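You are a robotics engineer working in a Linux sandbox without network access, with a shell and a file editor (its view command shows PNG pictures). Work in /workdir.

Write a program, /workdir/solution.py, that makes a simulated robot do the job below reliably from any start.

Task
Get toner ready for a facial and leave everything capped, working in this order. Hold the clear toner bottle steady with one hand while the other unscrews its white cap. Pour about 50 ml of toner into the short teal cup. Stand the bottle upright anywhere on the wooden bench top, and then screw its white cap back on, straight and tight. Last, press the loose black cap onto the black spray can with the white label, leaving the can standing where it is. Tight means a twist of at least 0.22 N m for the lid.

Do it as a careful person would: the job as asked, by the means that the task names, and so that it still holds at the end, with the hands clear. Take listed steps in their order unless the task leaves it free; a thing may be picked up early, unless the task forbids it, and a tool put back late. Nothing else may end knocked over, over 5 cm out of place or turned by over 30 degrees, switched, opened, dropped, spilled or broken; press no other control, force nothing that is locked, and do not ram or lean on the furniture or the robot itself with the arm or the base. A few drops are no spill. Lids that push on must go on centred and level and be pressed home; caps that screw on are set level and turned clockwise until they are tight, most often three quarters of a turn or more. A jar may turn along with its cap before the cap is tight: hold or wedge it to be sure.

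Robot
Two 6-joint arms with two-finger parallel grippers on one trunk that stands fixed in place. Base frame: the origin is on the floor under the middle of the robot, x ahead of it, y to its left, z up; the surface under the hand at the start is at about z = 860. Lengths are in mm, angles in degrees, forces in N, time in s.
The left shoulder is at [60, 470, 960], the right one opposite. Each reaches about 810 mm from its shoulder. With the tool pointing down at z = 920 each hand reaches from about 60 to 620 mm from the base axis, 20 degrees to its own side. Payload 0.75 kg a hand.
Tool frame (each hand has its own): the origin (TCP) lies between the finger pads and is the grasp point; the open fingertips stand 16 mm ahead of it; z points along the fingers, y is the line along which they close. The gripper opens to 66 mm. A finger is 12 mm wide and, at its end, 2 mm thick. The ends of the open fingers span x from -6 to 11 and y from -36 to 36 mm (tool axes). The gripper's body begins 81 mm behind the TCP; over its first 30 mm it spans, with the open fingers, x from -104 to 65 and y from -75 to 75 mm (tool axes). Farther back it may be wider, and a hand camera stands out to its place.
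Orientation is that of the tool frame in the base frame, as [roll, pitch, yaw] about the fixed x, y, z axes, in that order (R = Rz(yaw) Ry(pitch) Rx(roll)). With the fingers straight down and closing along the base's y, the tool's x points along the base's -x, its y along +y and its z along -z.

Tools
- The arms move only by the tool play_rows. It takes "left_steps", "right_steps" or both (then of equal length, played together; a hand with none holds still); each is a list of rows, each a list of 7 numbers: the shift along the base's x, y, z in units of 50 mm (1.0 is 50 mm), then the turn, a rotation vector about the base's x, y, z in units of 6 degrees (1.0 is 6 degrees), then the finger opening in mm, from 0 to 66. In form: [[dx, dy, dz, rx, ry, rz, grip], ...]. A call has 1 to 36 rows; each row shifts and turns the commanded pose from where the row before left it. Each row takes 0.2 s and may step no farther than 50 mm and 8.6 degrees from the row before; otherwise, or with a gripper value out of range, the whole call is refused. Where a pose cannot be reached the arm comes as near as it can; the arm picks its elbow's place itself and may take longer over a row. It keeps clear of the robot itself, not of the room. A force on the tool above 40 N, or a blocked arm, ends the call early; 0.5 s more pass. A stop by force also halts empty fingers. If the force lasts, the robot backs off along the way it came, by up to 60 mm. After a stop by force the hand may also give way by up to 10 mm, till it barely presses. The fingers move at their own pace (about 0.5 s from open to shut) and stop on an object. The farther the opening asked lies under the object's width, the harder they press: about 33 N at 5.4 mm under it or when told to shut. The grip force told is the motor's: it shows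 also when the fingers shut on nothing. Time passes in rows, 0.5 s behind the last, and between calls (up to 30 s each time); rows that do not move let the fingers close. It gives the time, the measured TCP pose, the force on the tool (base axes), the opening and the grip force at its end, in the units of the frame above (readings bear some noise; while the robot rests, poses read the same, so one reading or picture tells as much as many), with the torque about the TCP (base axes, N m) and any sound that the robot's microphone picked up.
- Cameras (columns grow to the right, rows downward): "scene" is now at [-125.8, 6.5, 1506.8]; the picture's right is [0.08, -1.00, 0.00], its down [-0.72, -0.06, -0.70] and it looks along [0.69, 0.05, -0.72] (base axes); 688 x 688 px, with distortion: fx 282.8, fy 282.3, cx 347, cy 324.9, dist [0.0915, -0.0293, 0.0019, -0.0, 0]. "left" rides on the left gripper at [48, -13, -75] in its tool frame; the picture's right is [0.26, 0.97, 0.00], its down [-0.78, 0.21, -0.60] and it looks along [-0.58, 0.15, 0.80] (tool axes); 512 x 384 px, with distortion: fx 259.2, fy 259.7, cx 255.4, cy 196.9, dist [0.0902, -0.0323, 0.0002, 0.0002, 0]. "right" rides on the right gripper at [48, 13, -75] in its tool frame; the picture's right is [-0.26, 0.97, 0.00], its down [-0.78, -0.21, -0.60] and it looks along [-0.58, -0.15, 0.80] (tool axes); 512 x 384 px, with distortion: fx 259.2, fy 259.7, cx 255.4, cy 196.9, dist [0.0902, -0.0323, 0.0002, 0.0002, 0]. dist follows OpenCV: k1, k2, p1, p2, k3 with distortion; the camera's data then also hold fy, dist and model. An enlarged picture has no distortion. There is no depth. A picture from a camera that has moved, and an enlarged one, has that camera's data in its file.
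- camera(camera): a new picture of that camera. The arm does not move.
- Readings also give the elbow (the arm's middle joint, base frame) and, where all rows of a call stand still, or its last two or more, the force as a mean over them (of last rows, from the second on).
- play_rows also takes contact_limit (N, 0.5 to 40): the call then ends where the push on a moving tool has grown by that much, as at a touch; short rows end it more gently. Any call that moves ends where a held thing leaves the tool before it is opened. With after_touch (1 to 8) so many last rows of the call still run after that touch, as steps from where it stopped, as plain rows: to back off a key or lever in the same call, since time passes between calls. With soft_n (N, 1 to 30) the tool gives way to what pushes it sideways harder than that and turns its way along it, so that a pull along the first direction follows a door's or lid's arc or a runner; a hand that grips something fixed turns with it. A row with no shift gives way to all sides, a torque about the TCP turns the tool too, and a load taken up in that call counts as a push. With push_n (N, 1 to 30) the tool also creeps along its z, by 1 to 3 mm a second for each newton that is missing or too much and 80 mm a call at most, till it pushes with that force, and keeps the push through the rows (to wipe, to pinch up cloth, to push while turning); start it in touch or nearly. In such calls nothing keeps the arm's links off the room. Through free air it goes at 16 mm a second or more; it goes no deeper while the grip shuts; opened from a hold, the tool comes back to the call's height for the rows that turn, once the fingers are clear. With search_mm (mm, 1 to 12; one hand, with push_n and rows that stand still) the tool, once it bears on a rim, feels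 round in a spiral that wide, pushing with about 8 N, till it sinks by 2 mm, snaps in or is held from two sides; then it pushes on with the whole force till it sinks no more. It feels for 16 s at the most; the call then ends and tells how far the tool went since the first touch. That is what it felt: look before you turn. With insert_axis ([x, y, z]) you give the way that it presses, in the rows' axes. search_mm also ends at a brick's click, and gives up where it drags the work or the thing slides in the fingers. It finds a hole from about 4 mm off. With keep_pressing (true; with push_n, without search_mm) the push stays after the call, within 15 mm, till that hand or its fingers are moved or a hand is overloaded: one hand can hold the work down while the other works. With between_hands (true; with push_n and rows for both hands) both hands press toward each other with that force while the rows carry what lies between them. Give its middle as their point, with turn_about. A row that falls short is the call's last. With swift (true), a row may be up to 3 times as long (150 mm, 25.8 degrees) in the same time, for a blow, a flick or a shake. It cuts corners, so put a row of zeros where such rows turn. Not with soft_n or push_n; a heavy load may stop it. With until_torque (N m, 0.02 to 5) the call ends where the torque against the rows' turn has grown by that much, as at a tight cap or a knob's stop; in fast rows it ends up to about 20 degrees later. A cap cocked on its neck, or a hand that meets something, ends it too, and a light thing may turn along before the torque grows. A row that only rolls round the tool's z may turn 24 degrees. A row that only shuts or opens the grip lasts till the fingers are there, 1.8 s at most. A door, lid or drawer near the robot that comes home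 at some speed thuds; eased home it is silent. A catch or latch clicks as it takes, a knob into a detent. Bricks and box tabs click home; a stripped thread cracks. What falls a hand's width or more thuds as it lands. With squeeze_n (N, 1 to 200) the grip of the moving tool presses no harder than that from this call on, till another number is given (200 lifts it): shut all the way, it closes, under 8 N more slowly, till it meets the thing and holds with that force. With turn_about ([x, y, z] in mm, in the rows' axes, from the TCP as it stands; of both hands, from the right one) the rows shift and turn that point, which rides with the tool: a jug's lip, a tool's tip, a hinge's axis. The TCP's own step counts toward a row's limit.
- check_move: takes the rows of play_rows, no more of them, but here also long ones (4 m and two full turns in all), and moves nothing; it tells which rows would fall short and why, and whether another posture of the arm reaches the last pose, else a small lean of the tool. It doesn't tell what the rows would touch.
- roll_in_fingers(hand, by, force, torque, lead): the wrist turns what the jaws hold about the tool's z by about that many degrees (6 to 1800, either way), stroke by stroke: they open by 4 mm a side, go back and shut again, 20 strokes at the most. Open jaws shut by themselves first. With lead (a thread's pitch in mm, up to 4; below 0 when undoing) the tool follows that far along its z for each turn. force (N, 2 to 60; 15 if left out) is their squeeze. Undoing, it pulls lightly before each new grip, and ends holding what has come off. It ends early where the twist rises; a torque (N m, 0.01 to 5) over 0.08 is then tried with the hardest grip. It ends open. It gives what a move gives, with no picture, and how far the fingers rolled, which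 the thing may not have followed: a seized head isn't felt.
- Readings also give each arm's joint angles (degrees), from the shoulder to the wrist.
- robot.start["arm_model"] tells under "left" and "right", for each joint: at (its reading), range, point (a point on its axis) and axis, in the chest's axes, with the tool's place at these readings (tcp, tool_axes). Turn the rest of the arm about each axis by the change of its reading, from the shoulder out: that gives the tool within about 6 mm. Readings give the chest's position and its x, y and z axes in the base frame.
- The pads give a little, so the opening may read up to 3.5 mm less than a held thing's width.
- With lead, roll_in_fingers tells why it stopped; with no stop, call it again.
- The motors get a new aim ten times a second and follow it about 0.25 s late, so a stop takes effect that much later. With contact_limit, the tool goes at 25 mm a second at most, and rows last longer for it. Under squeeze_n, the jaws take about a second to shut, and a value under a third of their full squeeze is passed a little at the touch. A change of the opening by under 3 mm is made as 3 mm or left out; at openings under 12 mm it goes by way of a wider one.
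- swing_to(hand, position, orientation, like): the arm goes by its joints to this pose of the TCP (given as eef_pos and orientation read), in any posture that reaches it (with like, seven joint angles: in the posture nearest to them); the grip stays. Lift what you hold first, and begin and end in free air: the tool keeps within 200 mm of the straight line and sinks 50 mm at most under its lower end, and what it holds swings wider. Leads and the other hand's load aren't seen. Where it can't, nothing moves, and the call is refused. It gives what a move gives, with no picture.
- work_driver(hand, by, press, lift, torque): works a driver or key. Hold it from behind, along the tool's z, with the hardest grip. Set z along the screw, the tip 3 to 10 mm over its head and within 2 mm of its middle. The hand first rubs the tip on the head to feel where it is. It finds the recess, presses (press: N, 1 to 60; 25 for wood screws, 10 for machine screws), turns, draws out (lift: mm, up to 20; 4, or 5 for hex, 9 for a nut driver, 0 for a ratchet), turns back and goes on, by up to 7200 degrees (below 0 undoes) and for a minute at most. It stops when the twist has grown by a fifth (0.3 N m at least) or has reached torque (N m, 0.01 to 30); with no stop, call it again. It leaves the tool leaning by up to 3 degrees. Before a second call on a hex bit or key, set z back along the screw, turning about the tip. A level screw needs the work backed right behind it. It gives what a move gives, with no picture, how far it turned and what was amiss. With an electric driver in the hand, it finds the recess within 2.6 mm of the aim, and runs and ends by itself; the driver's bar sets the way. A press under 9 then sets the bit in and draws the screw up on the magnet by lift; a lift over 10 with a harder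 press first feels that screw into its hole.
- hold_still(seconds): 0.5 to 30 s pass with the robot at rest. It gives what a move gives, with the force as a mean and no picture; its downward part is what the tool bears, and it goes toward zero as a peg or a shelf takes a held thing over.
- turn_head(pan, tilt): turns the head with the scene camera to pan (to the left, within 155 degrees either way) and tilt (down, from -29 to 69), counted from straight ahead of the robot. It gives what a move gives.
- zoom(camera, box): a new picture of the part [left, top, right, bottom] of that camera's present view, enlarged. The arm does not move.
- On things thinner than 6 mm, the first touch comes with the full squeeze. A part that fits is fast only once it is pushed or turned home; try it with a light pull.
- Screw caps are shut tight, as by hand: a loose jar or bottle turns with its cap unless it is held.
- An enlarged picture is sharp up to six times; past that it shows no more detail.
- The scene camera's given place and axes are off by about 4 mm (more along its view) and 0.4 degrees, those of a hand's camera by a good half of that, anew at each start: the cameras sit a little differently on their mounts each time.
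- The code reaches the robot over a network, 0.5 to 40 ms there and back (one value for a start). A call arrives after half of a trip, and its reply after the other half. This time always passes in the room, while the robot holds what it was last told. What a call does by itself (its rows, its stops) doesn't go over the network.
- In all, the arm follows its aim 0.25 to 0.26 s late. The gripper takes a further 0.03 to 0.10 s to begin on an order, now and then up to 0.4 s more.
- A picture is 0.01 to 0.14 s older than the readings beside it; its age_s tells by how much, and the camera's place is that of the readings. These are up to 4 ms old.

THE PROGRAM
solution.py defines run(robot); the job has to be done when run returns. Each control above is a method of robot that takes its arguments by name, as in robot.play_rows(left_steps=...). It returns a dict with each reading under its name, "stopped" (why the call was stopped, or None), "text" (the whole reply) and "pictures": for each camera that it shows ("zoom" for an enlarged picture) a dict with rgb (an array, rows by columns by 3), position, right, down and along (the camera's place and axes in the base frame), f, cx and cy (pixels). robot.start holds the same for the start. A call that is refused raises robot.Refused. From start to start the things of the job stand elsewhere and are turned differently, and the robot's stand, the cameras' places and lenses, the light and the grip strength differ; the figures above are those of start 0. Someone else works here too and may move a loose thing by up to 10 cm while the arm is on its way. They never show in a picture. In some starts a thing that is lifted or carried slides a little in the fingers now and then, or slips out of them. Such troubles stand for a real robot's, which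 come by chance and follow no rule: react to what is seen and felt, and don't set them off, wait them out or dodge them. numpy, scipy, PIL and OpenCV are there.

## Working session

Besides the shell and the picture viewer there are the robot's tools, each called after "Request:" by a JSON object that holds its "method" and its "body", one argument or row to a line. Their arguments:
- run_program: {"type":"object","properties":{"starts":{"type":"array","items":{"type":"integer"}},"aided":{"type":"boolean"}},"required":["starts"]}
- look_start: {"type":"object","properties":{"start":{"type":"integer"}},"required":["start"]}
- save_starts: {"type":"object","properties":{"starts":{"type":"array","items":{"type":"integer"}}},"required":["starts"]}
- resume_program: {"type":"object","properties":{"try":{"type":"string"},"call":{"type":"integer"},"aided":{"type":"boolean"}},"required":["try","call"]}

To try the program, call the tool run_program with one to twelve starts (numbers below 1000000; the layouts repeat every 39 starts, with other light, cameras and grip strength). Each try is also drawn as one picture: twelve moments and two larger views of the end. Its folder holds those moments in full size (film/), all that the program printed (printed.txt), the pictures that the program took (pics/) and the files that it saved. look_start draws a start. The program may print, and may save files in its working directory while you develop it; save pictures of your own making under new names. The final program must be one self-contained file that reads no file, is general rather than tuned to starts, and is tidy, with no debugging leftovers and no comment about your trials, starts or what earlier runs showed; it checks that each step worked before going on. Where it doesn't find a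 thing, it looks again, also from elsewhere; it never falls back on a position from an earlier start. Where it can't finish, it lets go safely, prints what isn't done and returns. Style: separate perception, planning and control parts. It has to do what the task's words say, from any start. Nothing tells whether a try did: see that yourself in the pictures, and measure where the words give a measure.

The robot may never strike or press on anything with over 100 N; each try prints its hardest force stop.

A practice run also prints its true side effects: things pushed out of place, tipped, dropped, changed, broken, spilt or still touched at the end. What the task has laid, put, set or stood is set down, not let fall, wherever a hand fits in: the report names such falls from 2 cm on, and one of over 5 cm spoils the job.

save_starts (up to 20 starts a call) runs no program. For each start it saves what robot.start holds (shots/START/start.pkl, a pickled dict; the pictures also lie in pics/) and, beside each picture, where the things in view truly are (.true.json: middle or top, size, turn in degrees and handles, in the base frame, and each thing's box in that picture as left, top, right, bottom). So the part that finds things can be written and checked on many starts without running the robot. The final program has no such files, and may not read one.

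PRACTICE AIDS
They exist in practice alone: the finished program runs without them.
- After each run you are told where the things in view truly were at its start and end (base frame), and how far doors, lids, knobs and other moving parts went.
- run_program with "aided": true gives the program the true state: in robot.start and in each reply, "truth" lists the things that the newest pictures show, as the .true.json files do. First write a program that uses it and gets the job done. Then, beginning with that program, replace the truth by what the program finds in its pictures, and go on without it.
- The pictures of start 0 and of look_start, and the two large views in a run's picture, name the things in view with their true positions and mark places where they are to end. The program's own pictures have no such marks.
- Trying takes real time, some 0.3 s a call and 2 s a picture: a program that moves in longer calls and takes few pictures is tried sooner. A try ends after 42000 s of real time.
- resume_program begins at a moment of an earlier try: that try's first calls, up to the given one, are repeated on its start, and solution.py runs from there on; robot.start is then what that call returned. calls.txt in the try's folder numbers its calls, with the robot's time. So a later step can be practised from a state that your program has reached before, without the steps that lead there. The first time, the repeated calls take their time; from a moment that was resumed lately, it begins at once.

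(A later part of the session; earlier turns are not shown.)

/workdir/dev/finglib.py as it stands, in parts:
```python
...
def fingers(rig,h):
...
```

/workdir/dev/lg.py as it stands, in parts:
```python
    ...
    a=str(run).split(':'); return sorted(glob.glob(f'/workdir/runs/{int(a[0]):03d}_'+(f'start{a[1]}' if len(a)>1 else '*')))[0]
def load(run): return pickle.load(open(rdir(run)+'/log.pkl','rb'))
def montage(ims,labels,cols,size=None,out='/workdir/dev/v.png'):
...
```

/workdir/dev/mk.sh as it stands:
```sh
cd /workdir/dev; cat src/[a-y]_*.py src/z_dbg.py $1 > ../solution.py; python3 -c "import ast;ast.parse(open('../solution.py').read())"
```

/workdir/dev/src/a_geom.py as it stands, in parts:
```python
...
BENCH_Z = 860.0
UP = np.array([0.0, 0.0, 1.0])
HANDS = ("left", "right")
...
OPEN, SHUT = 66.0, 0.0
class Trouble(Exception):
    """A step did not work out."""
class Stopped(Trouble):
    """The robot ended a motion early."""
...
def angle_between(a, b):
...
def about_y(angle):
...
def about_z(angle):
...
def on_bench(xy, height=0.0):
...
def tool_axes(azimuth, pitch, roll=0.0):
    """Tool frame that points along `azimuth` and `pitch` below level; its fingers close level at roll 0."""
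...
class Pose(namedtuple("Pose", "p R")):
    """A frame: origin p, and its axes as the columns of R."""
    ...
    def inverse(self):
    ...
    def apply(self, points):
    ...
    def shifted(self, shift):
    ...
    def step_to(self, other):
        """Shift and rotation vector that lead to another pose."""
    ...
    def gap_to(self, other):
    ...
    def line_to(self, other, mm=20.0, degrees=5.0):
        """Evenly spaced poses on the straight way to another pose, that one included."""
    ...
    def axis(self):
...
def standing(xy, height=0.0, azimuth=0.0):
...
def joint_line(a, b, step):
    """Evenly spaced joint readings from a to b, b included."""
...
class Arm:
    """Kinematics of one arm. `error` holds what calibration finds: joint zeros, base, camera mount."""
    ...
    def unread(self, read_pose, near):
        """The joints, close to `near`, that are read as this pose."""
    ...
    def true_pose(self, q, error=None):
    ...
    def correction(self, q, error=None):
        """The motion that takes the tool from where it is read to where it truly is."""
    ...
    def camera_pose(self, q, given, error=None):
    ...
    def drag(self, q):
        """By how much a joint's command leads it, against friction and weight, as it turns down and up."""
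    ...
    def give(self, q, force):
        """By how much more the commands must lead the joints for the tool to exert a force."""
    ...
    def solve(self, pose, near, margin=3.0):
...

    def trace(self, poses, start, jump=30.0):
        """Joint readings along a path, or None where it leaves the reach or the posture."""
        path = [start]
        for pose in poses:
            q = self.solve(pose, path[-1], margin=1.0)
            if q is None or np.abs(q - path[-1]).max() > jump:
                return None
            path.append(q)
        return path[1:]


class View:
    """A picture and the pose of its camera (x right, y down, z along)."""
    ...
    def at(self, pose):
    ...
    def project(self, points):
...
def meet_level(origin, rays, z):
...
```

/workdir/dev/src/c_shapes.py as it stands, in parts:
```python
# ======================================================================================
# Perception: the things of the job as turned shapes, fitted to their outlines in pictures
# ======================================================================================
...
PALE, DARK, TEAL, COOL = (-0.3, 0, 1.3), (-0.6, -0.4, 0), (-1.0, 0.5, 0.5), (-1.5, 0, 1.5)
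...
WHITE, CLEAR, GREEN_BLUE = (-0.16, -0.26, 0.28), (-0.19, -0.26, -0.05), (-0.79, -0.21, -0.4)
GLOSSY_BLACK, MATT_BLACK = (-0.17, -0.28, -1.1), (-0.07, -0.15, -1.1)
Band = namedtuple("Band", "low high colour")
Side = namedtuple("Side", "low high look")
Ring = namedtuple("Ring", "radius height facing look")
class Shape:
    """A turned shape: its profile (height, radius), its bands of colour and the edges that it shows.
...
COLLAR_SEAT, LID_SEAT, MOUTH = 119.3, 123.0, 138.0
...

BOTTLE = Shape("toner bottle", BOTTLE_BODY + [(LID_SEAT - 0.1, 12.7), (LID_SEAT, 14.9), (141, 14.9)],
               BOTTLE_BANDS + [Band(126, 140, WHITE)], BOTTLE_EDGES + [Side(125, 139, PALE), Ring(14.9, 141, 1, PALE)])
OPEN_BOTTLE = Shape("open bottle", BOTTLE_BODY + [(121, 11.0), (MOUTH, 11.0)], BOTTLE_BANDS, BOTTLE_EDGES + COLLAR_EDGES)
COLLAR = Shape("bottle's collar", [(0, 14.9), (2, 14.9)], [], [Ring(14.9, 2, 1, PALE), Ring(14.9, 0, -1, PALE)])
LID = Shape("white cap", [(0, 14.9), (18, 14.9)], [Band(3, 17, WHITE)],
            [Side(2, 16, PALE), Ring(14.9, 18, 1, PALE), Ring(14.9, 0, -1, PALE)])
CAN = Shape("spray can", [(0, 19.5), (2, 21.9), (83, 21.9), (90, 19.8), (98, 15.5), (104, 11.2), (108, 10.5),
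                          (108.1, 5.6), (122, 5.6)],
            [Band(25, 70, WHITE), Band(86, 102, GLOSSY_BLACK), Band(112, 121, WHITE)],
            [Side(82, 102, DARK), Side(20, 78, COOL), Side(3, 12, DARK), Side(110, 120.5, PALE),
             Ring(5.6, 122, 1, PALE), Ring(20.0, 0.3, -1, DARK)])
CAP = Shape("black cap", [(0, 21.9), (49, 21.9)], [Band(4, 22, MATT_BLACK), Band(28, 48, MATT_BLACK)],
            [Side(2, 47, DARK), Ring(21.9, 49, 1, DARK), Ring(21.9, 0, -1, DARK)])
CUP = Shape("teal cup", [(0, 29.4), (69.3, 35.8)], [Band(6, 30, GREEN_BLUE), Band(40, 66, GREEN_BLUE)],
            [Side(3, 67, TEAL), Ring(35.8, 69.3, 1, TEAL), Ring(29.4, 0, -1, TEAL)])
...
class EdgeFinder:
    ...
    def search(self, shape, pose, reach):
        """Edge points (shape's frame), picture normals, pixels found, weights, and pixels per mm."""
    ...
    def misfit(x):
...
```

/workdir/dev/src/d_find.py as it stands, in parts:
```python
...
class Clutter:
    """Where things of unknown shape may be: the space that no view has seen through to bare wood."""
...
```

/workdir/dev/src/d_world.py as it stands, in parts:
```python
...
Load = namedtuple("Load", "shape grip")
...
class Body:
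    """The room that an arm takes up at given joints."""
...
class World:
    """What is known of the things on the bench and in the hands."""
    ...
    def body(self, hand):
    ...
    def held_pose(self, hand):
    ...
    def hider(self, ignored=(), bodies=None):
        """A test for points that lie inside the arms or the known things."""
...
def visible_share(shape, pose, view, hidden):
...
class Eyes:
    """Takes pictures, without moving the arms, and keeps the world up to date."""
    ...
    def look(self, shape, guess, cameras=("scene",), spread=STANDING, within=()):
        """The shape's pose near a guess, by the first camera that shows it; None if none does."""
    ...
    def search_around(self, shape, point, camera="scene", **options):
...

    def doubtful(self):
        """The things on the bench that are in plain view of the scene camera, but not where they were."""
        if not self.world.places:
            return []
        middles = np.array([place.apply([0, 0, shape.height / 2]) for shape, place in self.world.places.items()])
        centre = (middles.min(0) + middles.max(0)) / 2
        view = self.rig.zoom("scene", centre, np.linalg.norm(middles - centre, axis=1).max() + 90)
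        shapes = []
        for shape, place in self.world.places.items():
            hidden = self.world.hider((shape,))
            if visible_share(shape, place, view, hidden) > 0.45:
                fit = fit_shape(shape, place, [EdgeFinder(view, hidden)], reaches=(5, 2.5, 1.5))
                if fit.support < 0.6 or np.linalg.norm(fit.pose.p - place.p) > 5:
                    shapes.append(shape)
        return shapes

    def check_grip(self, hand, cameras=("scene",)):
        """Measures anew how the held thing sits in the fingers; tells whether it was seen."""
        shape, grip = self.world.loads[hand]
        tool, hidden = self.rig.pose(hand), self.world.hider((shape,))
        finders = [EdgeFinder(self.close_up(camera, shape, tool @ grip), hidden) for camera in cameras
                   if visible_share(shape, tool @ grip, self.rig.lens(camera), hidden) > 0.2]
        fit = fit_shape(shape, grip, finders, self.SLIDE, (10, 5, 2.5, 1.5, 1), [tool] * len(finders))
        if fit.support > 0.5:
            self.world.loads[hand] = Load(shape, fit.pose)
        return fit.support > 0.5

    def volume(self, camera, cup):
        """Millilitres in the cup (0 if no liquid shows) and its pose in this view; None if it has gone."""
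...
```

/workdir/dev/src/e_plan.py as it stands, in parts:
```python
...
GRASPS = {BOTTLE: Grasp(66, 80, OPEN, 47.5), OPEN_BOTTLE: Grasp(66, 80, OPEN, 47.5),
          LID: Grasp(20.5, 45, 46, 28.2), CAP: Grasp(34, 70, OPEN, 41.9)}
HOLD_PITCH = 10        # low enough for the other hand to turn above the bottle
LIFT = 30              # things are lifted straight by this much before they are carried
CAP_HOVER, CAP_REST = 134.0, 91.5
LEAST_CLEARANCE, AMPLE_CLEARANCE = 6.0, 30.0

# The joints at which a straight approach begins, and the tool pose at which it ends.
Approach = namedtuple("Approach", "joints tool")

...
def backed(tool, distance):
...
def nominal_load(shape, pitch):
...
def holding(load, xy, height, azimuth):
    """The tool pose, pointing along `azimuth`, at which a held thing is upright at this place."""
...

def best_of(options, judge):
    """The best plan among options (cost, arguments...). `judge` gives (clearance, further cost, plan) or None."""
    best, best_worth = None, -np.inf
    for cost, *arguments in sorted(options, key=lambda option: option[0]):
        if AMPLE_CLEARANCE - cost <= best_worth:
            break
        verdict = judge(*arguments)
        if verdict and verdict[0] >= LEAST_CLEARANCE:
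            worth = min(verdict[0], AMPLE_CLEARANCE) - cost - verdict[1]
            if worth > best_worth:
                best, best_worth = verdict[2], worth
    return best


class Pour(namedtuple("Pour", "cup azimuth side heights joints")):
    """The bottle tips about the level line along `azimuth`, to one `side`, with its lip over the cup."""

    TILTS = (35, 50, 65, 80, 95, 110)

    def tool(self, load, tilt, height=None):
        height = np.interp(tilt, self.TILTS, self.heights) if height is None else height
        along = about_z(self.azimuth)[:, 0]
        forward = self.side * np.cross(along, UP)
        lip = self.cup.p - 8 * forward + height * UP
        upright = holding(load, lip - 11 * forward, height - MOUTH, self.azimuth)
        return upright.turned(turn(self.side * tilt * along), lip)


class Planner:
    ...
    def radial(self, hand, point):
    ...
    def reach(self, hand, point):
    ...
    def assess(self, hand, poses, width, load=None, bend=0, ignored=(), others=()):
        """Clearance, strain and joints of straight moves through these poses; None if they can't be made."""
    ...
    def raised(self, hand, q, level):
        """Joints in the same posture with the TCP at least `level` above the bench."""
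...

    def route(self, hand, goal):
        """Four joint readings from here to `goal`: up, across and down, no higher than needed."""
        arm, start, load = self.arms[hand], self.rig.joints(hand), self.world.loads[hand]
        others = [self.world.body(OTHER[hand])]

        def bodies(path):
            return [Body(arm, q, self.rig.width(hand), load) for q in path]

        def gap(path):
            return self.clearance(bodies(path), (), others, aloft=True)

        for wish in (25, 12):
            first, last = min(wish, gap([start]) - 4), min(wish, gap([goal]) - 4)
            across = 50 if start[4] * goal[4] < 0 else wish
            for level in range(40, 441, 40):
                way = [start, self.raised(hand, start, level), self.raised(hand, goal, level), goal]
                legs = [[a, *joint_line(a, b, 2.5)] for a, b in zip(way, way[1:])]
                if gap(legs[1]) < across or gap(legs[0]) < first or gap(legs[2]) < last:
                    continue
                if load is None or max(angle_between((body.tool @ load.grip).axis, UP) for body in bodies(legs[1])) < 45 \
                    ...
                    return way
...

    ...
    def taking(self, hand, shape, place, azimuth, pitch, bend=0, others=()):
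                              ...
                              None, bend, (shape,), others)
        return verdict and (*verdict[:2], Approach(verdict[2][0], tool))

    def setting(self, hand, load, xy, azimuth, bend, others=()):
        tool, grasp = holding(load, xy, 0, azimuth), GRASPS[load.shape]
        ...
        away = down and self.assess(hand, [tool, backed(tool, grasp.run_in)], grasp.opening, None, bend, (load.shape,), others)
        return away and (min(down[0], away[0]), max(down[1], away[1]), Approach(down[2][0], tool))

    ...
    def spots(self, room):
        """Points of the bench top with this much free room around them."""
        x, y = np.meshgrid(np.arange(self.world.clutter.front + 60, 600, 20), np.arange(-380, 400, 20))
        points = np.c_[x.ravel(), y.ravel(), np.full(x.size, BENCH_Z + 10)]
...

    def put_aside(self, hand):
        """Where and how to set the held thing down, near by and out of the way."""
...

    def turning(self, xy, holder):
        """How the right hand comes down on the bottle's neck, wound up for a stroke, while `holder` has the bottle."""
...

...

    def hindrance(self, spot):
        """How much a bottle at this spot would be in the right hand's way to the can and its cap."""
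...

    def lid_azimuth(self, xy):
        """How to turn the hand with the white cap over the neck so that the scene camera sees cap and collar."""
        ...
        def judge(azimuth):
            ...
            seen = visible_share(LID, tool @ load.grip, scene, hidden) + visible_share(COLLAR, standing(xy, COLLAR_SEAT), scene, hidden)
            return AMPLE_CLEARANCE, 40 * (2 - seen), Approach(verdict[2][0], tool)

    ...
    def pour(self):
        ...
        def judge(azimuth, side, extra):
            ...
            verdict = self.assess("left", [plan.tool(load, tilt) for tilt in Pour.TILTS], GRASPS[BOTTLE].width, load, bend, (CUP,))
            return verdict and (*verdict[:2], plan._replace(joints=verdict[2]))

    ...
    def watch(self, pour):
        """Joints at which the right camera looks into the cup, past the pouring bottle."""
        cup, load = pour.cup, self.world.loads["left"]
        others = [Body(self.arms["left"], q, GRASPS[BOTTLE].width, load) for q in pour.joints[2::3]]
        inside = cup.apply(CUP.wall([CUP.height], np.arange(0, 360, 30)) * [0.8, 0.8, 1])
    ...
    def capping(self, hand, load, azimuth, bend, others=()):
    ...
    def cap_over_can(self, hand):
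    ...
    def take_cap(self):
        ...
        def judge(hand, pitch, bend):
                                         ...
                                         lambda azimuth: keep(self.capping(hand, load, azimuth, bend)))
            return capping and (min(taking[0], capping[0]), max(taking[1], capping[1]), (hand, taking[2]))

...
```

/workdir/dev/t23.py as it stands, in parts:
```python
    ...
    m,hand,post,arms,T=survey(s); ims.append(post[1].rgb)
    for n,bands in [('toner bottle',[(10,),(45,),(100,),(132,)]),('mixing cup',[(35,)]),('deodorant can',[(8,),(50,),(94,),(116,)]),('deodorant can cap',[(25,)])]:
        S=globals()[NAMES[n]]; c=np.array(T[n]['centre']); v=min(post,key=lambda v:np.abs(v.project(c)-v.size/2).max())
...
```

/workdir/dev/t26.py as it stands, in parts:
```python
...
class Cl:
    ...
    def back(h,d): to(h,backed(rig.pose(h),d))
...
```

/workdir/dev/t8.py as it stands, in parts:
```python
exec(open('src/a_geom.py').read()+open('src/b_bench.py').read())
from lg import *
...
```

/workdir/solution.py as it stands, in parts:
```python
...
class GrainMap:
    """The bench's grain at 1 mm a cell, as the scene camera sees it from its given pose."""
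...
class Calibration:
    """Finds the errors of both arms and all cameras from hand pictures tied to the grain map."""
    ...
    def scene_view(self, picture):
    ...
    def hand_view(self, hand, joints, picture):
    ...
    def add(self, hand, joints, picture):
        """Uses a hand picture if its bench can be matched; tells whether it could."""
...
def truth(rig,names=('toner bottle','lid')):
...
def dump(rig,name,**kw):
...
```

```bash
cd /workdir/dev; for f in e14 e15 e16; do echo "#### $f"; cat $f.py | cut -c1-280 | grep -v '^def boxpts\|^HULL\|^aa='; done; ls ../runs | tail -8; ls ../runs/027_start1
```

```text
#### e14
I3=np.eye(3)
def fingers(rig,h):
    P=rig.pose(h).inverse(); w=rig.width(h)/2
    def f(pts):
        p=P.apply(pts); back=np.clip(16-p[...,2],0,90); y=np.abs(p[...,1])
        return (p[...,2]<17)&(p[...,2]>-100)&(np.abs(p[...,0]-2)<9+.38*back)&(y>w-1)&(y<w+4+.42*back)
    return f
def run(robot):
    rig,d=restore(robot,'off0'); T=d['T']; A=rig.arms['right']; held=Pose(*d['held'])
    def inhand(tag,guess):
        TAG[0]=tag; P=rig.pose('right'); c=(P@guess).apply([0,0,9]); z=rig.zoom('right',c,28); s=look(rig,tag,c,40); out=[]
        for vs in([z],[s],[z,s]):
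            f=fit_shape(LID,guess,[EdgeFinder(v,fingers(rig,'right')) for v in vs],spread=(4,4,4,4,4),carriers=[P]*len(vs),reaches=(4,2,1.5,1)); say('  inhand',f.pose.p,f.pose.axis,round(f.support,2),f.count)
        return f.pose
    try:
        g=inhand('held',Pose(np.array([0,0,20.]),about_y(180)))
        P=rig.pose('right'); goal=P.shifted([0,0,860-(P@g).p[2]])
        rig.move('right',goal.shifted([0,0,15])); rig.move('right',goal.shifted([0,0,-1]),mm=3); show(rig,'right','down'); truth(rig,('lid',))
        c=(rig.pose('right')@g).p; rig.grip('right',50); rig.move('right',rig.pose('right').shifted([0,0,45])); truth(rig,('lid',))
        TAG[0]='lying'; z=rig.zoom('right',c+[0,0,9],28); f=fit_shape(LID,standing(c),[EdgeFinder(z)]); say('lid',f.pose.p,f.support)
        G=Pose(f.pose.p+[0,0,19.5],tool_axes(heading(c-A.shoulder),90,-80)); rig.move('right',G.shifted([0,0,45])); rig.move('right',G,mm=6,within=1); rig.grip('right',SHUT); show(rig,'right','shut'); g=rig.pose('right').inverse()@f.pose
        rig.move('right',G.shifted([0,0,170]),mm=20); g=inhand('again',g)
        B=rig.pose('left')@held; K=B@Pose(np.array([0,0,COLLAR_SEAT]),I3); s=look(rig,'collar',K.p,40); f=fit_shape(COLLAR,K,[EdgeFinder(s)],spread=(6,6,.7,.7,.7)); say('collar',f.pose.p,f.pose.axis,f.support); K=f.pose
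        def over(K,h):
            R0=tool_axes(heading(K.p-A.shoulder),90,-80)@g.R; R=turn_between(R0[:,2],K.axis)@R0
            return Pose(K.apply([0,0,h-COLLAR_SEAT]),R)@g.inverse()
        rig.move('right',over(K,175),mm=20); rig.move('right',over(K,150),mm=8,within=1)
        TAG[0]='over'; z=rig.zoom('right',K.p+[0,0,20],38); s2=look(rig,'over',K.p+[0,0,20],40); rig.zoom('left',K.p+[0,0,15],35); lidw=rig.pose('right')@g; fg=fingers(rig,'right')
        hid=lambda p:fg(p)|LID.contains(lidw.inverse().apply(p),-1)
        for vs in([z],[s2],[z,s]):
            f=fit_shape(COLLAR,K,[EdgeFinder(v,None if v is s else hid) for v in vs],spread=(6,6,3,.7,.7),reaches=(4,2,1.5,1)); say('collar',f.pose.p,f.pose.axis,round(f.support,2),f.count)
        K=f.pose; g=inhand('over',g); truth(rig)
        rig.move('right',over(K,143),mm=3,within=.6); say(over(K,143).step_to(rig.pose('right'))); truth(rig)
        dump(rig,'over0',T=T,held=tuple(held),g=tuple(g),K=tuple(K)); say('over at',rig.robot.n)
        for h in(139,135,131,128,125):
            rig.move('right',over(K,h),mm=2); show(rig,'right',f'h{h}'); say(over(K,h).step_to(rig.pose('right'))); truth(rig,('lid',))
        for k in range(16):
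            rig.roll('right',-10,rise=-.1,rate=5); show(rig,'right',f'cw{k}')
        truth(rig); rig.grip('right',40); rig.roll('right',160,rate=22); rig.grip('right',SHUT); truth(rig)
        dump(rig,'half0',T=T,held=tuple(held),g=tuple(g),K=tuple(K)); say('half at',rig.robot.n)
        for k in range(32):
            rig.roll('right',-5,rise=-.05,rate=2.5); r=rig.reading; say(k,r['right_torque'],rig.joints('right')[5],A.unread(rig.command['right'],rig.joints('right'))[5].round(2),rig.fine_joints('right')[5].round(2),r['left_torque'])
            if abs(r['right_torque'][2])>.15: truth(rig)
            if abs(r['right_torque'][2])>.5: break
    finally: savelog()
#### e15
def run(robot):
    rig,d=restore(robot,'over0'); T=d['T']; A=rig.arms['right']; held=Pose(*d['held']); g=Pose(*d['g']); K=Pose(np.array([327.,-72,979.05]),d['K'][1])
    def over(h,dx=0,dy=0):
        R0=tool_axes(heading(K.p-A.shoulder),90,-80)@g.R; R=turn_between(R0[:,2],K.axis)@R0
        return Pose(K.apply([dx,dy,h-COLLAR_SEAT]),R)@g.inverse()
    def st(tag): say(tag,'cap at',K.inverse().apply((rig.pose('right')@g).p)+[0,0,COLLAR_SEAT]); show(rig,'right'); truth(rig)
    try:
        for dx,dy in((0,0),(0,3.),(3,0)):
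            rig.move('right',over(143,dx,dy),mm=3,within=.6); st('start')
            r=rig.call('play_rows',right_steps=[[0,0,0,0,0,0,0]]*8,push_n=5); say(r['text'].split('head pan')[1]); st('pushed')
            if dx or dy: r=rig.call('play_rows',right_steps=[[0,0,0,0,0,0,0]]*8,push_n=8,search_mm=5); say(r['text'].split('head pan')[1]); st('searched')
            rig.call('hold_still',seconds=2); st('still')
            rig.command['right']=rig.read_pose('right'); rig.move('right',over(150),mm=3); st('up 150'); 
            say(rig.move('right',over(170),mm=3,contact_limit=.5)); st('resync')
    finally: savelog()
#### e16
I3=np.eye(3)
def fingers(rig,h):
    P=rig.pose(h).inverse(); w=rig.width(h)/2
    def f(pts):
        p=P.apply(pts); back=np.clip(16-p[...,2],0,90); y=np.abs(p[...,1])
        return (p[...,2]<17)&(p[...,2]>-100)&(np.abs(p[...,0]-2)<9+.38*back)&(y>w-1)&(y<w+4+.42*back)
    return f
def run(robot):
    rig,d=restore(robot,'cal0'); T=d['T']; A=rig.arms['right']; N=('deodorant can','deodorant can cap'); h='right'
    try:
        c=np.array(T[N[1]]['centre']); v=look(rig,'cap',c,50); f=fit_shape(CAP,standing(c),[EdgeFinder(v)],reaches=(12,6,3,1.5,1)); say('cap',f.pose.p,f.support); P=f.pose
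        c=np.array(T[N[0]]['centre']); v2=look(rig,'can',c,70); f=fit_shape(CAN,standing(c),[EdgeFinder(v2)],reaches=(12,6,3,1.5,1)); say('can',f.pose.p,f.support); K=f.pose
        az=heading(P.p-A.shoulder); R=tool_axes(az,48); G=Pose(P.p+[0,0,34],R)
        pre=G.shifted([0,0,70]); q=A.solve(pre.shifted([0,0,100]),np.array([45,0,100,0,30,0])); say(q)
        rig.play_joints(h,list(np.linspace(rig.joints(h),q,14)[1:])); rig.move(h,pre); TAG[0]='pre'; z=rig.picture(h)
        f=fit_shape(CAP,P,[EdgeFinder(z,fingers(rig,h))]); say('cap by hand',f.pose.p,f.support)
        rig.move(h,G,mm=8,within=1); rig.grip(h,SHUT); show(rig,h,'shut'); truth(rig,N); g=rig.pose(h).inverse()@P; look(rig,'shut',G.p,60); rig.picture(h)
        rig.move(h,G.shifted([0,0,150]),mm=12); show(rig,h,'up')
        def over(z): return Pose(K.p+[0,0,z],about_z(heading(K.p-A.shoulder)-az))@g.inverse()
        rig.move(h,over(150),mm=20); rig.move(h,over(130),mm=8,within=1); truth(rig,N); s=look(rig,'over',K.p+[0,0,110],80); z=rig.picture(h); Pn=rig.pose(h)
        for vs in([s],[z],[s,z]):
            f=fit_shape(CAP,g,[EdgeFinder(x,fingers(rig,h)) for x in vs],spread=(4,4,4,4,4),carriers=[Pn]*len(vs),reaches=(4,2,1.5,1)); say('inhand',g.step_to(f.pose),f.support,f.count)
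            fg=fingers(rig,h); f=fit_shape(CAN,K,[EdgeFinder(x,lambda p:fg(p)|CAP.contains((Pn@g).inverse().apply(p),-1)) for x in vs]); say('can',f.pose.p,f.support,f.count)
        dump(rig,'can0',T=T,g=tuple(g),K=tuple(K),az=az); say('can at',rig.robot.n)
        for z in (105,96,92,89,86,83,80,77,74,71,68):
            rig.move(h,over(z),mm=4); show(rig,h,f'z{z}'); say(over(z).step_to(rig.pose(h))); truth(rig,N); 
            if z in(96,86,74,68): look(rig,f'z{z}',K.p+[0,0,90],60)
            if rig.pose(h).p[2]-over(z).p[2]>11: break
        rig.grip(h,OPEN); rig.move(h,rig.pose(h).shifted([0,0,70])); truth(rig,N); look(rig,'end',K.p+[0,0,90],60); rig.picture(h)
    finally: savelog()
027_start19
027_start22
027_start27
027_start31
027_start36
027_start4
027_start5
027_start7
cal.pkl
calls.txt
dbg.txt
film
film.png
log.pkl
pics
printed.txt
solution.py
```

```bash
cd /workdir/dev; grep -h "heard" ../runs/02*/dbg.txt | cut -c1-200 | head -5; grep -h "out of reach\|fell short\|left the tool" ../runs/0*/dbg.txt | cut -c1-330 | sort | uniq | head -6; python3 - <<'E'
from lg import *
L=load('27:1'); print(L[10]['read'].keys())
E
cat t25.py | cut -c1-220
```

```text
   ! 15 play_rows None ['heard: snap']
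   ! 19 play_rows None ['left hand out of reach, approached as far as the arm can: row 18 (row 18: joint 6 at its end (1 is at the shoulder); short by 13.0 mm and 6.0 degrees)']
   ! 19 play_rows None ['left hand out of reach, approached as far as the arm can: row 18 (row 18: joint 6 at its end (1 is at the shoulder); short by 4.0 mm and 2.0 degrees)']
   ! 19 play_rows None ['left hand out of reach, approached as far as the arm can: row 18 (row 18: joint 6 at its end (1 is at the shoulder); short by 5.0 mm and 3.0 degrees)']
   ! 19 play_rows None ['left hand out of reach, approached as far as the arm can: row 18 (row 18: joint 6 at its end (1 is at the shoulder); short by 6.0 mm and 3.0 degrees)']
   ! 19 play_rows None ['left hand out of reach, approached as far as the arm can: row 18 (row 18: joint 6 at its end (1 is at the shoulder); short by 9.0 mm and 4.0 degrees)']
   ! 19 play_rows None ['left hand out of reach, approached as far as the arm can: row 19 (row 19: joint 6 at its end (1 is at the shoulder); short by 10.0 mm and 4.0 degrees)']
dict_keys(['stopped', 'text', 't', 'left_eef_pos', 'left_orientation', 'left_contact_force', 'left_mean force', 'left_torque', 'left_grip_width', 'left_finger_force', 'left_joint angles', 'left_elbow', 'right_eef_pos', 'right_orientation', 'right_contact_force', 'right_mean force', 'right_torque', 'right_grip_width', 'right_finger_force', 'right_joint angles', 'right_elbow', "left joints allow a turn about the tool's z of", 'chest position', 'chest axes', 'head pan, tilt'])
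from sv import *
def cm(S,v,P):
    col=log_colour(v.rgb); col-=wood_colour(col); return colour_match(S,v,col,P,np.zeros((1,3)))[0]
for s in STARTS:
    m,hand,post,arms,T=survey(s); out=[]
    for n,k in NAMES.items():
        S=globals()[k]; c=np.array(T[n]['centre']); o=[]
        for v,y in zip(post,(-130,130,390)):
            f=search_shape(S,v,(450,y),200)
            if f: o.append('%.0f/%.2f/%.2f'%(np.linalg.norm((f.pose.p-c)[:2]),f.support,cm(S,v,f.pose)))
        o.append('h:')
        for v in hand:
            if v.inside(v.project(np.array([c+[0,0,40],c-[0,0,40]])),30).all() and (c-v.pose.p)@v.pose.axis>0:
                f=search_shape(S,v,c+[30,-20,0],100); o.append('%.0f'%np.linalg.norm((f.pose.p-c)[:2]) if f else '-')
        out.append(k+' '+' '.join(o))
    print(s,' | '.join(out))
```

```bash
cd /workdir/dev; cp -r src src_old1
cat > src/f_rig.py <<'E'
# ======================================================================================
# Control: motions and pictures in true coordinates
# ======================================================================================

ROW_UNITS = np.repeat([50.0, 6.0], 3)
ROWS_PER_CALL = 36


def pose_read(reading, hand):
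    axes = Rotation.from_euler("xyz", reading[hand + "_orientation"], degrees=True).as_matrix()
    return Pose(np.array(reading[hand + "_eef_pos"]), axes)


class Rig:
    """The robot with its calibration applied."""

    def __init__(self, robot):
        self.robot, self.reading = robot, robot.start
        self.arms = {hand: Arm(robot.start, hand) for hand in HANDS}
        self.calibration = Calibration(self.arms)
        self.opening = dict.fromkeys(HANDS, OPEN)
        self.command = {hand: self.read_pose(hand) for hand in HANDS}
        self.pictures = robot.start["pictures"]
        self.mounts = {hand: self.read_pose(hand).inverse() @ View(self.pictures[hand]).given for hand in HANDS}
        self.sounds = ""

    # ---- readings

    def joints(self, hand):
        return np.array(self.reading[hand + "_joint angles"])[Arm.JOINTS]

    def fine_joints(self, hand):
        return self.arms[hand].unread(self.read_pose(hand), self.joints(hand))

    def read_pose(self, hand):
        return pose_read(self.reading, hand)

    def pose(self, hand):
        return self.arms[hand].correction(self.joints(hand)) @ self.read_pose(hand)

    def width(self, hand):
        return self.reading[hand + "_grip_width"]

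    def force(self, hand):
        return np.array(self.reading[hand + "_contact_force"])

    def twist(self, hand):
        """The torque that resists a clockwise turn of the hand."""
        return -np.dot(self.reading[hand + "_torque"], self.read_pose(hand).axis)

    # ---- motions

    def call(self, control, **arguments):
        reply = getattr(self.robot, control)(**arguments)
        self.sounds += "".join(line for line in reply["text"].splitlines() if line.startswith("heard"))
        if "left_eef_pos" in reply:
            self.reading = reply
        return reply

    def wait(self, seconds):
        self.call("hold_still", seconds=seconds)

    def play(self, hand, poses):
        """Commands poses, as the robot reads them, a row each."""
        for first in range(0, len(poses), ROWS_PER_CALL):
            way = [self.command[hand], *poses[first:first + ROWS_PER_CALL]]
            rows = [[*(a.step_to(b) / ROW_UNITS).tolist(), self.opening[hand]] for a, b in zip(way, way[1:])]
            reply = self.call("play_rows", **{hand + "_steps": rows})
            if reply["stopped"] or "out of reach" in reply["text"]:
                self.command[hand] = self.read_pose(hand)
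                raise Stopped(f"the {hand} arm stopped: {reply['stopped'] or 'out of reach'}")
            self.command[hand] = way[-1]

    def lead(self, hand):
        """The joints, and by how much their commands lead them."""
        q = self.fine_joints(hand)
        return q, self.arms[hand].unread(self.command[hand], q) - q

    def play_joints(self, hand, path, nudge=False):
        """Plays a path of joint readings, each command leading its joint by the drag that it will meet."""
        arm, poses = self.arms[hand], [self.command[hand]]
        start, lead = self.lead(hand)
        for before, q in zip([start, *path], path):
            low, high = arm.drag(q)
            if nudge:
                lead = np.clip(lead + 0.7 * (q - before), low - 0.6, high + 0.6)
            else:
                lead = np.clip(lead + 6 * (q - before), low, high)
            poses += poses[-1].line_to(arm.read_pose(q + lead), 45, 8)
        self.play(hand, poses[1:])

    def swing(self, hand, q):
        pose = self.arms[hand].read_pose(q)
        reply = self.call("swing_to", hand=hand, position=pose.p.tolist(), like=np.insert(q, 2, 0.0).tolist(),
                          orientation=Rotation.from_matrix(pose.R).as_euler("xyz", degrees=True).tolist())
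        self.command[hand] = self.read_pose(hand) if reply["stopped"] else pose
        if reply["stopped"]:
            raise Stopped(f"the {hand} arm stopped: {reply['stopped']}")

    def glide(self, hand, goal, pace=6.0):
        """Goes by the joints through free air, at up to `pace` degrees a row."""
        start, way = self.joints(hand), [goal]
        if start[4] * goal[4] < 0:
            try:
                return self.swing(hand, goal)
            except self.robot.Refused:  # rows get past the straight wrist only while it is not rolled
                way = [start * [1, 1, 1, 0, 1, 0], goal * [1, 1, 1, 0, 1, 0], goal]
        self.play_joints(hand, [q for a, b in zip([start, *way], way) for q in joint_line(a, b, pace)])
        if np.abs(self.joints(hand) - goal).max() > 1.5:  # the robot's aim is not the one kept here: set it anew
            self.swing(hand, goal)

    def follow(self, hand, poses):
        path = self.arms[hand].trace(poses, self.joints(hand), margin=0.0)
        if path is None:
            raise Trouble(f"the {hand} arm cannot follow its path")
        self.play_joints(hand, path)

    def move(self, hand, goal, mm=12.0, within=None):
        """Straight move at up to `mm` a row; with `within` the rest error is then worked off."""
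        self.follow(hand, self.pose(hand).line_to(goal, mm))
        if within:
            self.settle(hand, goal, within)

    def settle(self, hand, goal, within):
        """Nudges the hand till it is `within` mm of the goal sideways, and about twice that in height."""
        for _ in range(8):
            path = self.arms[hand].trace([goal], self.joints(hand), jump=8, margin=0.0)
            if path is None or np.linalg.norm(self.pose(hand).step_to(goal) * [1, 1, 0.4, 0.5, 0.5, 0.5]) < within:
                return
            self.play_joints(hand, path, nudge=True)

    def roll(self, hand, angle, rise=0.0, rate=12.0, about=Pose(np.zeros(3), about_y(180))):
        """Turns the hand anticlockwise about the z axis of `about` (tool's frame), rising along it."""
        count = int(np.ceil(abs(angle) / rate))
        self.play(hand, [self.command[hand] @ about @ Pose(rise * k * UP, about_z(angle * k)) @ about.inverse()
                         for k in np.arange(1, count + 1) / count])

    def lean(self, hand, tool, newtons):
        """Presses down harder by so much, keeping the hand over the place of `tool` and turned like it."""
        arm, (q, lead) = self.arms[hand], self.lead(hand)
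        here = arm.true_pose(q)
        path = arm.trace([Pose(np.r_[tool.p[:2], here.p[2]], tool.R)], q, jump=8, margin=0.0)
        if path is None:
            raise Trouble(f"the {hand} hand has slid off")
        aim = arm.read_pose(q + lead + arm.give(q, -newtons * UP) + 0.6 * (path[0] - q))
        self.play(hand, self.command[hand].line_to(aim, 3, 1))

    def relax(self, hand):
        """Takes the pressure off: commands the hand to stay where it is."""
        arm, (q, lead) = self.arms[hand], self.lead(hand)
        self.play(hand, self.command[hand].line_to(arm.read_pose(q + np.mean(arm.drag(q), 0)), 5, 1))

    def grip(self, hand, opening):
        if opening != self.opening[hand]:
            self.opening[hand] = float(opening)
            self.play(hand, [self.command[hand]] * 3)

    # ---- pictures

    def _view(self, camera, picture):
        if camera == "scene":
            return self.calibration.scene_view(picture)
        return self.calibration.hand_view(camera, self.joints(camera), picture)

    def picture(self, camera):
        return self._view(camera, self.call("camera", camera=camera)["pictures"][camera])

    def lens(self, camera):
        """What the camera would see now, without taking a picture."""
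        view = self._view(camera, self.pictures[camera])
        if camera == "scene":
            return view
        return view.at(self.arms[camera].camera_pose(self.joints(camera), self.read_pose(camera) @ self.mounts[camera]))

    def zoom(self, camera, point, radius):
        """An enlarged picture of a ball in space."""
        lens = self.lens(camera)
        pixels = lens.project(point + radius * np.r_[lens.pose.R.T[:2], -lens.pose.R.T[:2]])
        half = lens.size / 2 * np.clip(np.max(np.ptp(pixels, axis=0) / lens.size), 1 / 6, 1)
        middle = np.clip((pixels.min(0) + pixels.max(0)) / 2, half, lens.size - half)
        box = np.clip(np.r_[middle - half, middle + half], 0, np.r_[lens.size, lens.size])
        return self._view(camera, self.call("zoom", camera=camera, box=box.tolist())["pictures"]["zoom"])


E
cat > src/g_hands.py <<'E'
# ======================================================================================
# Control: finding, taking and setting down
# ======================================================================================

class Hands:
    """Handles the things on the bench, and keeps the world in step with what it does."""

    PARKED = np.array([-28.0, -29, 100, 0, 109, -28])
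    # Outlooks of the left hand, mirrored for the right one: x, y, z, turn from straight out, pitch and roll.
    OUTLOOKS = [(400, 520, 1130, 0, 80, 0), (330, 330, 1090, 0, 90, -60), (300, 60, 1090, 0, 90, 0), (420, 160, 1090, 0, 80, 90),
                (330, 40, 1090, 0, 80, -90), (400, 60, 1130, 20, 25, 100), (330, 180, 1130, -25, 20, -120),
                (440, 300, 1110, -20, 45, 120)]

    def __init__(self, robot):
        self.rig = Rig(robot)
        self.world = World(self.rig)
        self.eyes, self.planner = Eyes(self.rig, self.world), Planner(self.rig, self.world)

    # ---- looking about

    def outlooks(self, hand):
        arm = self.rig.arms[hand]
        for x, y, z, aside, pitch, roll in self.OUTLOOKS:
            point = np.array([x, y * arm.side, z])
            axes = tool_axes(self.planner.radial(hand, point) + aside * arm.side, pitch, roll * arm.side)
            q = arm.solve(Pose(point, axes), np.array([45, 0, 100, 0, 60 if pitch > 40 else -30, roll]))
            if q is not None:
                yield q

    def survey(self):
        """Calibrates arms and cameras against the bench, and finds the things of the job and the clutter."""
        rig, calibration, shots = self.rig, self.rig.calibration, []
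        for hand in HANDS:
            rig.swing(hand, self.PARKED)
        tiles = self.eyes.tiles()
        calibration.grain_map = GrainMap(tiles)
        for hand in HANDS:
            for q in self.outlooks(hand):
                try:
                    rig.swing(hand, q)
                except rig.robot.Refused:
                    continue
                rig.wait(0.5)
                shots.append((hand, rig.joints(hand), rig.picture(hand).picture))
                calibration.add(*shots[-1])
            rig.swing(hand, self.PARKED)
            if calibration.count(hand) < 3:
                raise Trouble(f"the {hand} camera could not be matched to the bench")
        tiles = [calibration.scene_view(tile.picture) for tile in tiles]
        self.world.clutter = Clutter(tiles + [calibration.hand_view(*shot) for shot in shots])
        for shape in (BOTTLE, CUP, CAN, CAP):
            self.note(shape, self.eyes.search(shape, tiles, Eyes.TILES, 130))
        self.world.clutter.settle(self.world.places)

    def note(self, shape, guess):
        """Takes a close look at a likely place of a thing; tells whether it is there."""
        pose = guess and self.eyes.look(shape, guess, ("scene", *HANDS))
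        if pose:
            self.world.places[shape] = pose
        return bool(pose)

    def find(self, shape):
        """Looks for a thing near its last place, then with the arms out of the way, then from the hands."""
        last = self.world.places.get(shape)
        if last and self.note(shape, self.eyes.search_around(shape, last.p)):
            return
        for hand in HANDS:
            self.stand_back(hand)
        if not self.note(shape, self.eyes.search(shape, self.eyes.tiles(), Eyes.TILES, 130)) and not self.find_by_hand(shape):
            raise Trouble(f"the {shape.name} is not to be found")
        self.world.clutter.settle({shape: self.world.places[shape]})

    def find_by_hand(self, shape):
        for hand in HANDS:
            if not self.world.loads[hand]:
                for q in self.outlooks(hand):
                    self.travel(hand, q, lowest=200)
                    view = self.rig.picture(hand)
                    centre = meet_level(view.pose.p, view.pose.axis, BENCH_Z)
                    if view.pose.axis[2] < -0.5 and self.note(shape, self.eyes.search(shape, [view], [centre], 200)):
                        return True
                self.stand_back(hand)
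        return False

    def refresh(self, target=None):
        """Checks that things are where they were, the target closely; finds those that aren't, and tells if any."""
        moved = self.eyes.doubtful(target)
        if target:
            last = self.world.places.get(target)
            if not self.note(target, last) or last.gap_to(self.world.places[target])[0] > 4:
                moved.append(target)
        lasts = dict(self.world.places)
        for shape in moved:
            self.find(shape)
        return target in moved or any(lasts[shape].gap_to(self.world.places[shape])[0] > 8 for shape in moved)

    # ---- moving

    def travel(self, hand, goal, lowest=40):
        way = self.planner.route(hand, goal, lowest)
        for start, end in zip(way, way[1:]):
            if np.abs(end - start).max() > 0.3:
                self.rig.glide(hand, end, 3.0 if self.world.loads[hand] else 6.0)

    def stand_back(self, hand):
        """Takes an arm out of the scene camera's way, unless it is steadying something."""
        if not self.world.loads[hand]:
            self.travel(hand, self.PARKED, lowest=200)
        elif not self.steadies(hand):
            q = self.planner.raised(hand, self.rig.joints(hand), 200)
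            self.travel(hand, np.r_[min(q[0], max(q[0] - 30, 5)), q[1:]], lowest=200)

    def steadies(self, hand):
        return bool(self.world.loads[hand]) and self.world.held_pose(hand).p[2] < BENCH_Z + 6

    def approach(self, plan, target=None):
        """Takes a hand to the beginning of a plan, and plans anew if things have moved meanwhile."""
        self.refresh(target)
        for _ in range(4):
            way = plan()
            if way is None:
                raise Trouble(f"there is no room to get at {'the ' + target.name if target else 'a free spot'}")
            self.travel(way.hand, way.joints)
            if not self.refresh(target):
                return way
        raise Trouble("things keep moving")

    # ---- taking and setting down

    def close(self, hand, shape):
        self.rig.grip(hand, SHUT)
        if not self.grips(hand, shape):
            raise Trouble(f"the {hand} hand has missed the {shape.name}")

    def grips(self, hand, shape):
        return abs(self.rig.width(hand) - GRASPS[shape].width) < 3.5

    def take(self, shape, plan):
        """Closes a hand on a standing thing; gives that hand."""
        rig, grasp = self.rig, GRASPS[shape]
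        way = self.approach(plan, shape)
        hand, place = way.hand, self.world.places[shape]
        rig.grip(hand, grasp.opening)
        rig.move(hand, Pose(place.apply([0, 0, grasp.height]), way.tool.R), mm=10, within=1.0)
        self.close(hand, shape)
        tool = rig.pose(hand)
        grip = tool.inverse() @ Pose(self.world.places.pop(shape).p, about_z(tool.azimuth) @ place.R)
        self.world.loads[hand] = Load(shape, Pose(grip.p * [1, 0, 1], grip.R))
        return hand

    def lift(self, hand, height=LIFT):
        self.rig.move(hand, self.rig.pose(hand).shifted(height * UP), mm=8)
        self.check_hold(hand)

    def check_hold(self, hand, cameras=("scene",)):
        shape = self.world.loads[hand].shape
        if not self.grips(hand, shape):
            raise Trouble(f"the {shape.name} has left the {hand} hand")
        return self.eyes.check_grip(hand, cameras)

    def set_down(self, hand, plan):
        """Stands the held thing on the bench and draws the hand back."""
        way = self.approach(plan)
        spot = (way.tool @ self.world.loads[hand].grip).p
        self.check_hold(hand)
        self.rig.move(hand, holding(self.world.loads[hand], spot, -1.5, way.tool.azimuth), mm=4)
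        shape = self.world.loads[hand].shape
        self.release(hand)
        self.refresh(shape)

    def release(self, hand):
        """Opens the hand and draws it back along its fingers."""
        load = self.world.loads[hand]
        if load:
            self.world.places[load.shape] = standing(self.world.held_pose(hand).p)
            self.world.loads[hand] = None
        self.rig.grip(hand, OPEN)
        tool, joints = self.rig.pose(hand), self.rig.joints(hand)
        for distance in (80, 60, 45, 25) if tool.axis[2] > -0.95 else (45, 25):
            if self.rig.arms[hand].trace(tool.line_to(backed(tool, distance)), joints, jump=20):
                return self.rig.move(hand, backed(tool, distance))

    def let_go(self):
        """Sets down whatever is held, and takes both hands clear."""
        for hand in ("right", "left"):
            if self.world.loads[hand] and self.grips(hand, self.world.loads[hand].shape) and not self.steadies(hand):
                self.set_down(hand, lambda: self.planner.put_aside(hand))
            elif self.rig.pose(hand).p[2] < BENCH_Z + 200 or self.world.loads[hand]:
                self.release(hand)
            self.rig.grip(hand, OPEN)
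            self.stand_back(hand)


E
cat > src/h_job.py <<'E'
# ======================================================================================
# The job
# ======================================================================================

class Job(Hands):
    """The steps of the job. Each can be begun again with everything standing on the bench."""

    WANTED_ML = 50.0
    STROKE, LEAD = 150.0, 0.012  # degrees that a stroke turns the cap, and mm that it rises for each
    TIGHT = 0.28                 # N m beyond the wrist's friction

    def __init__(self, robot):
        super().__init__(robot)
        self.bottle = BOTTLE

    # ---- the bottle and its cap

    def steady_bottle(self):
        """Has the left hand hold the bottle as it stands where the right hand can work on it."""
        shape, planner = self.bottle, self.planner
        for _ in range(3):
            if not self.world.loads["left"]:
                self.refresh(shape)
                if planner.steadying(shape):
                    self.take(shape, lambda: planner.steadying(shape))
                    return
                self.lift(self.take(shape, lambda: planner.take("left", shape, (10, 20, 30, 40))))
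            self.set_down("left", planner.work_spot)
        raise Trouble("the bottle does not stay within the right hand's reach")

    def sight(self, shape, seat):
        """The pose of a part at this height on the steadied bottle, or None if it isn't there."""
        guess = standing(self.world.held_pose("left").p, seat)
        return self.eyes.look(shape, guess, spread=(6, 6, 0.5, 0.7, 0.7), within=(BOTTLE, OPEN_BOTTLE))

    def reach_for_lid(self, wound):
        """Brings the right fingers around the cap on the steadied bottle, the wrist wound up by so much."""
        lid = self.sight(LID, LID_SEAT)
        neck = (lid or self.world.held_pose("left")).p
        way = self.approach(lambda: plan_of(self.planner.turning(neck, self.world.body("left"), wound)))
        self.rig.grip("right", GRASPS[LID].opening)
        self.rig.move("right", way.tool, mm=6, within=0.8)
        return way.tool

    def wind_back(self, tool):
        """Lets go of the cap and turns the wrist back to `tool` for another stroke."""
        rig = self.rig
        rig.grip("right", 40)
        rig.roll("right", np.diff([rig.joints("right")[5], rig.arms["right"].solve(tool, rig.joints("right"))[5]])[0] * -1, rate=22)
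        rig.settle("right", tool, 0.8)

    def lid_comes_off(self):
        rig = self.rig
        tools = {hand: rig.pose(hand) for hand in HANDS}
        rig.move("right", tools["right"].shifted(20 * UP), mm=3)
        rises = {hand: rig.pose(hand).p[2] - tools[hand].p[2] for hand in HANDS}
        if rises["left"] < 4 and rises["right"] > 15 and self.grips("right", LID):
            return True
        rig.move("right", tools["right"], mm=3)
        return False

    def unscrew(self):
        rig, world = self.rig, self.world
        tool = self.reach_for_lid(self.STROKE / 2)
        for stroke in range(8):
            if stroke:
                self.wind_back(tool.shifted(min(stroke, 2) * self.STROKE * self.LEAD * UP))
            self.close("right", LID)
            rig.roll("right", self.STROKE, rise=self.STROKE * self.LEAD)
            if stroke >= 2 and self.lid_comes_off():
                self.bottle = OPEN_BOTTLE
                world.loads = {"left": Load(OPEN_BOTTLE, world.loads["left"].grip), "right": nominal_load(LID, 90)}
                return self.lift("right", 20)
        raise Trouble("the white cap does not come off")

    def uncap(self):
        if self.bottle is BOTTLE:
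            self.steady_bottle()
            self.unscrew()
            self.set_down("right", lambda: self.planner.put_aside("right"))
            self.stand_back("right")

    # ---- the pour

    def tip(self, plan, start, end, rate):
        tilts = np.linspace(start, end, 1 + int(np.ceil(abs(end - start) / rate)))[1:]
        self.rig.follow("left", [plan.tool(self.world.loads["left"], tilt) for tilt in tilts])

    def measure(self, plan):
        seen = self.eyes.volume("right", self.watched_cup)
        if seen is None or np.linalg.norm((seen[1].p - plan.cup.p)[:2]) > 12:
            raise Trouble("the cup is no longer under the bottle")
        self.watched_cup = seen[1]
        return seen[0]

    def run_toner(self, plan, tilt):
        """Tips the bottle on from `tilt` for a slow stream, and back as the cup gets its measure; gives the last tilt."""
        history = []
        try:
            while True:
                history.append((self.rig.reading["t"], self.measure(plan)))
                times, volumes = np.array(history[-3:]).T
                seen = volumes > 0
                flow = np.polyfit(times[seen], volumes[seen], 1)[0] if seen.sum() > 1 else 3.0 * seen.any()
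                missing = self.WANTED_ML - volumes[-1]
                if missing < 0.5 + 1.1 * flow:
                    return tilt
                if tilt >= Pour.TILTS[-1]:
                    raise Trouble("no more toner comes out of the bottle")
                step = np.clip(0.35 * (np.clip(missing / 4, 1.2, 3.0) - flow), -1.0, 1.0)
                self.rig.follow("left", [plan.tool(self.world.loads["left"], tilt + step)])
                tilt += step
        finally:
            if self.grips("left", OPEN_BOTTLE):
                self.tip(plan, tilt, Pour.TILTS[0], 6)

    def pour(self):
        if self.world.loads["left"] is None:
            self.take(OPEN_BOTTLE, lambda: self.planner.take("left", OPEN_BOTTLE, (10, 20)))
        self.lift("left")
        for _ in range(3):
            plan = self.approach(self.planner.pour, CUP)
            lookout = self.planner.watch(plan)
            if lookout is None:
                raise Trouble("the right camera cannot look into the cup")
            self.travel("right", lookout)
            if not self.refresh(CUP):
                break
        else:
            raise Trouble("the cup keeps moving")
        self.watched_cup, tilt = plan.cup, 58
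        for _ in range(3):
            if self.measure(plan) > self.WANTED_ML - 4:
                break
            self.check_hold("left", ("scene", "right"))
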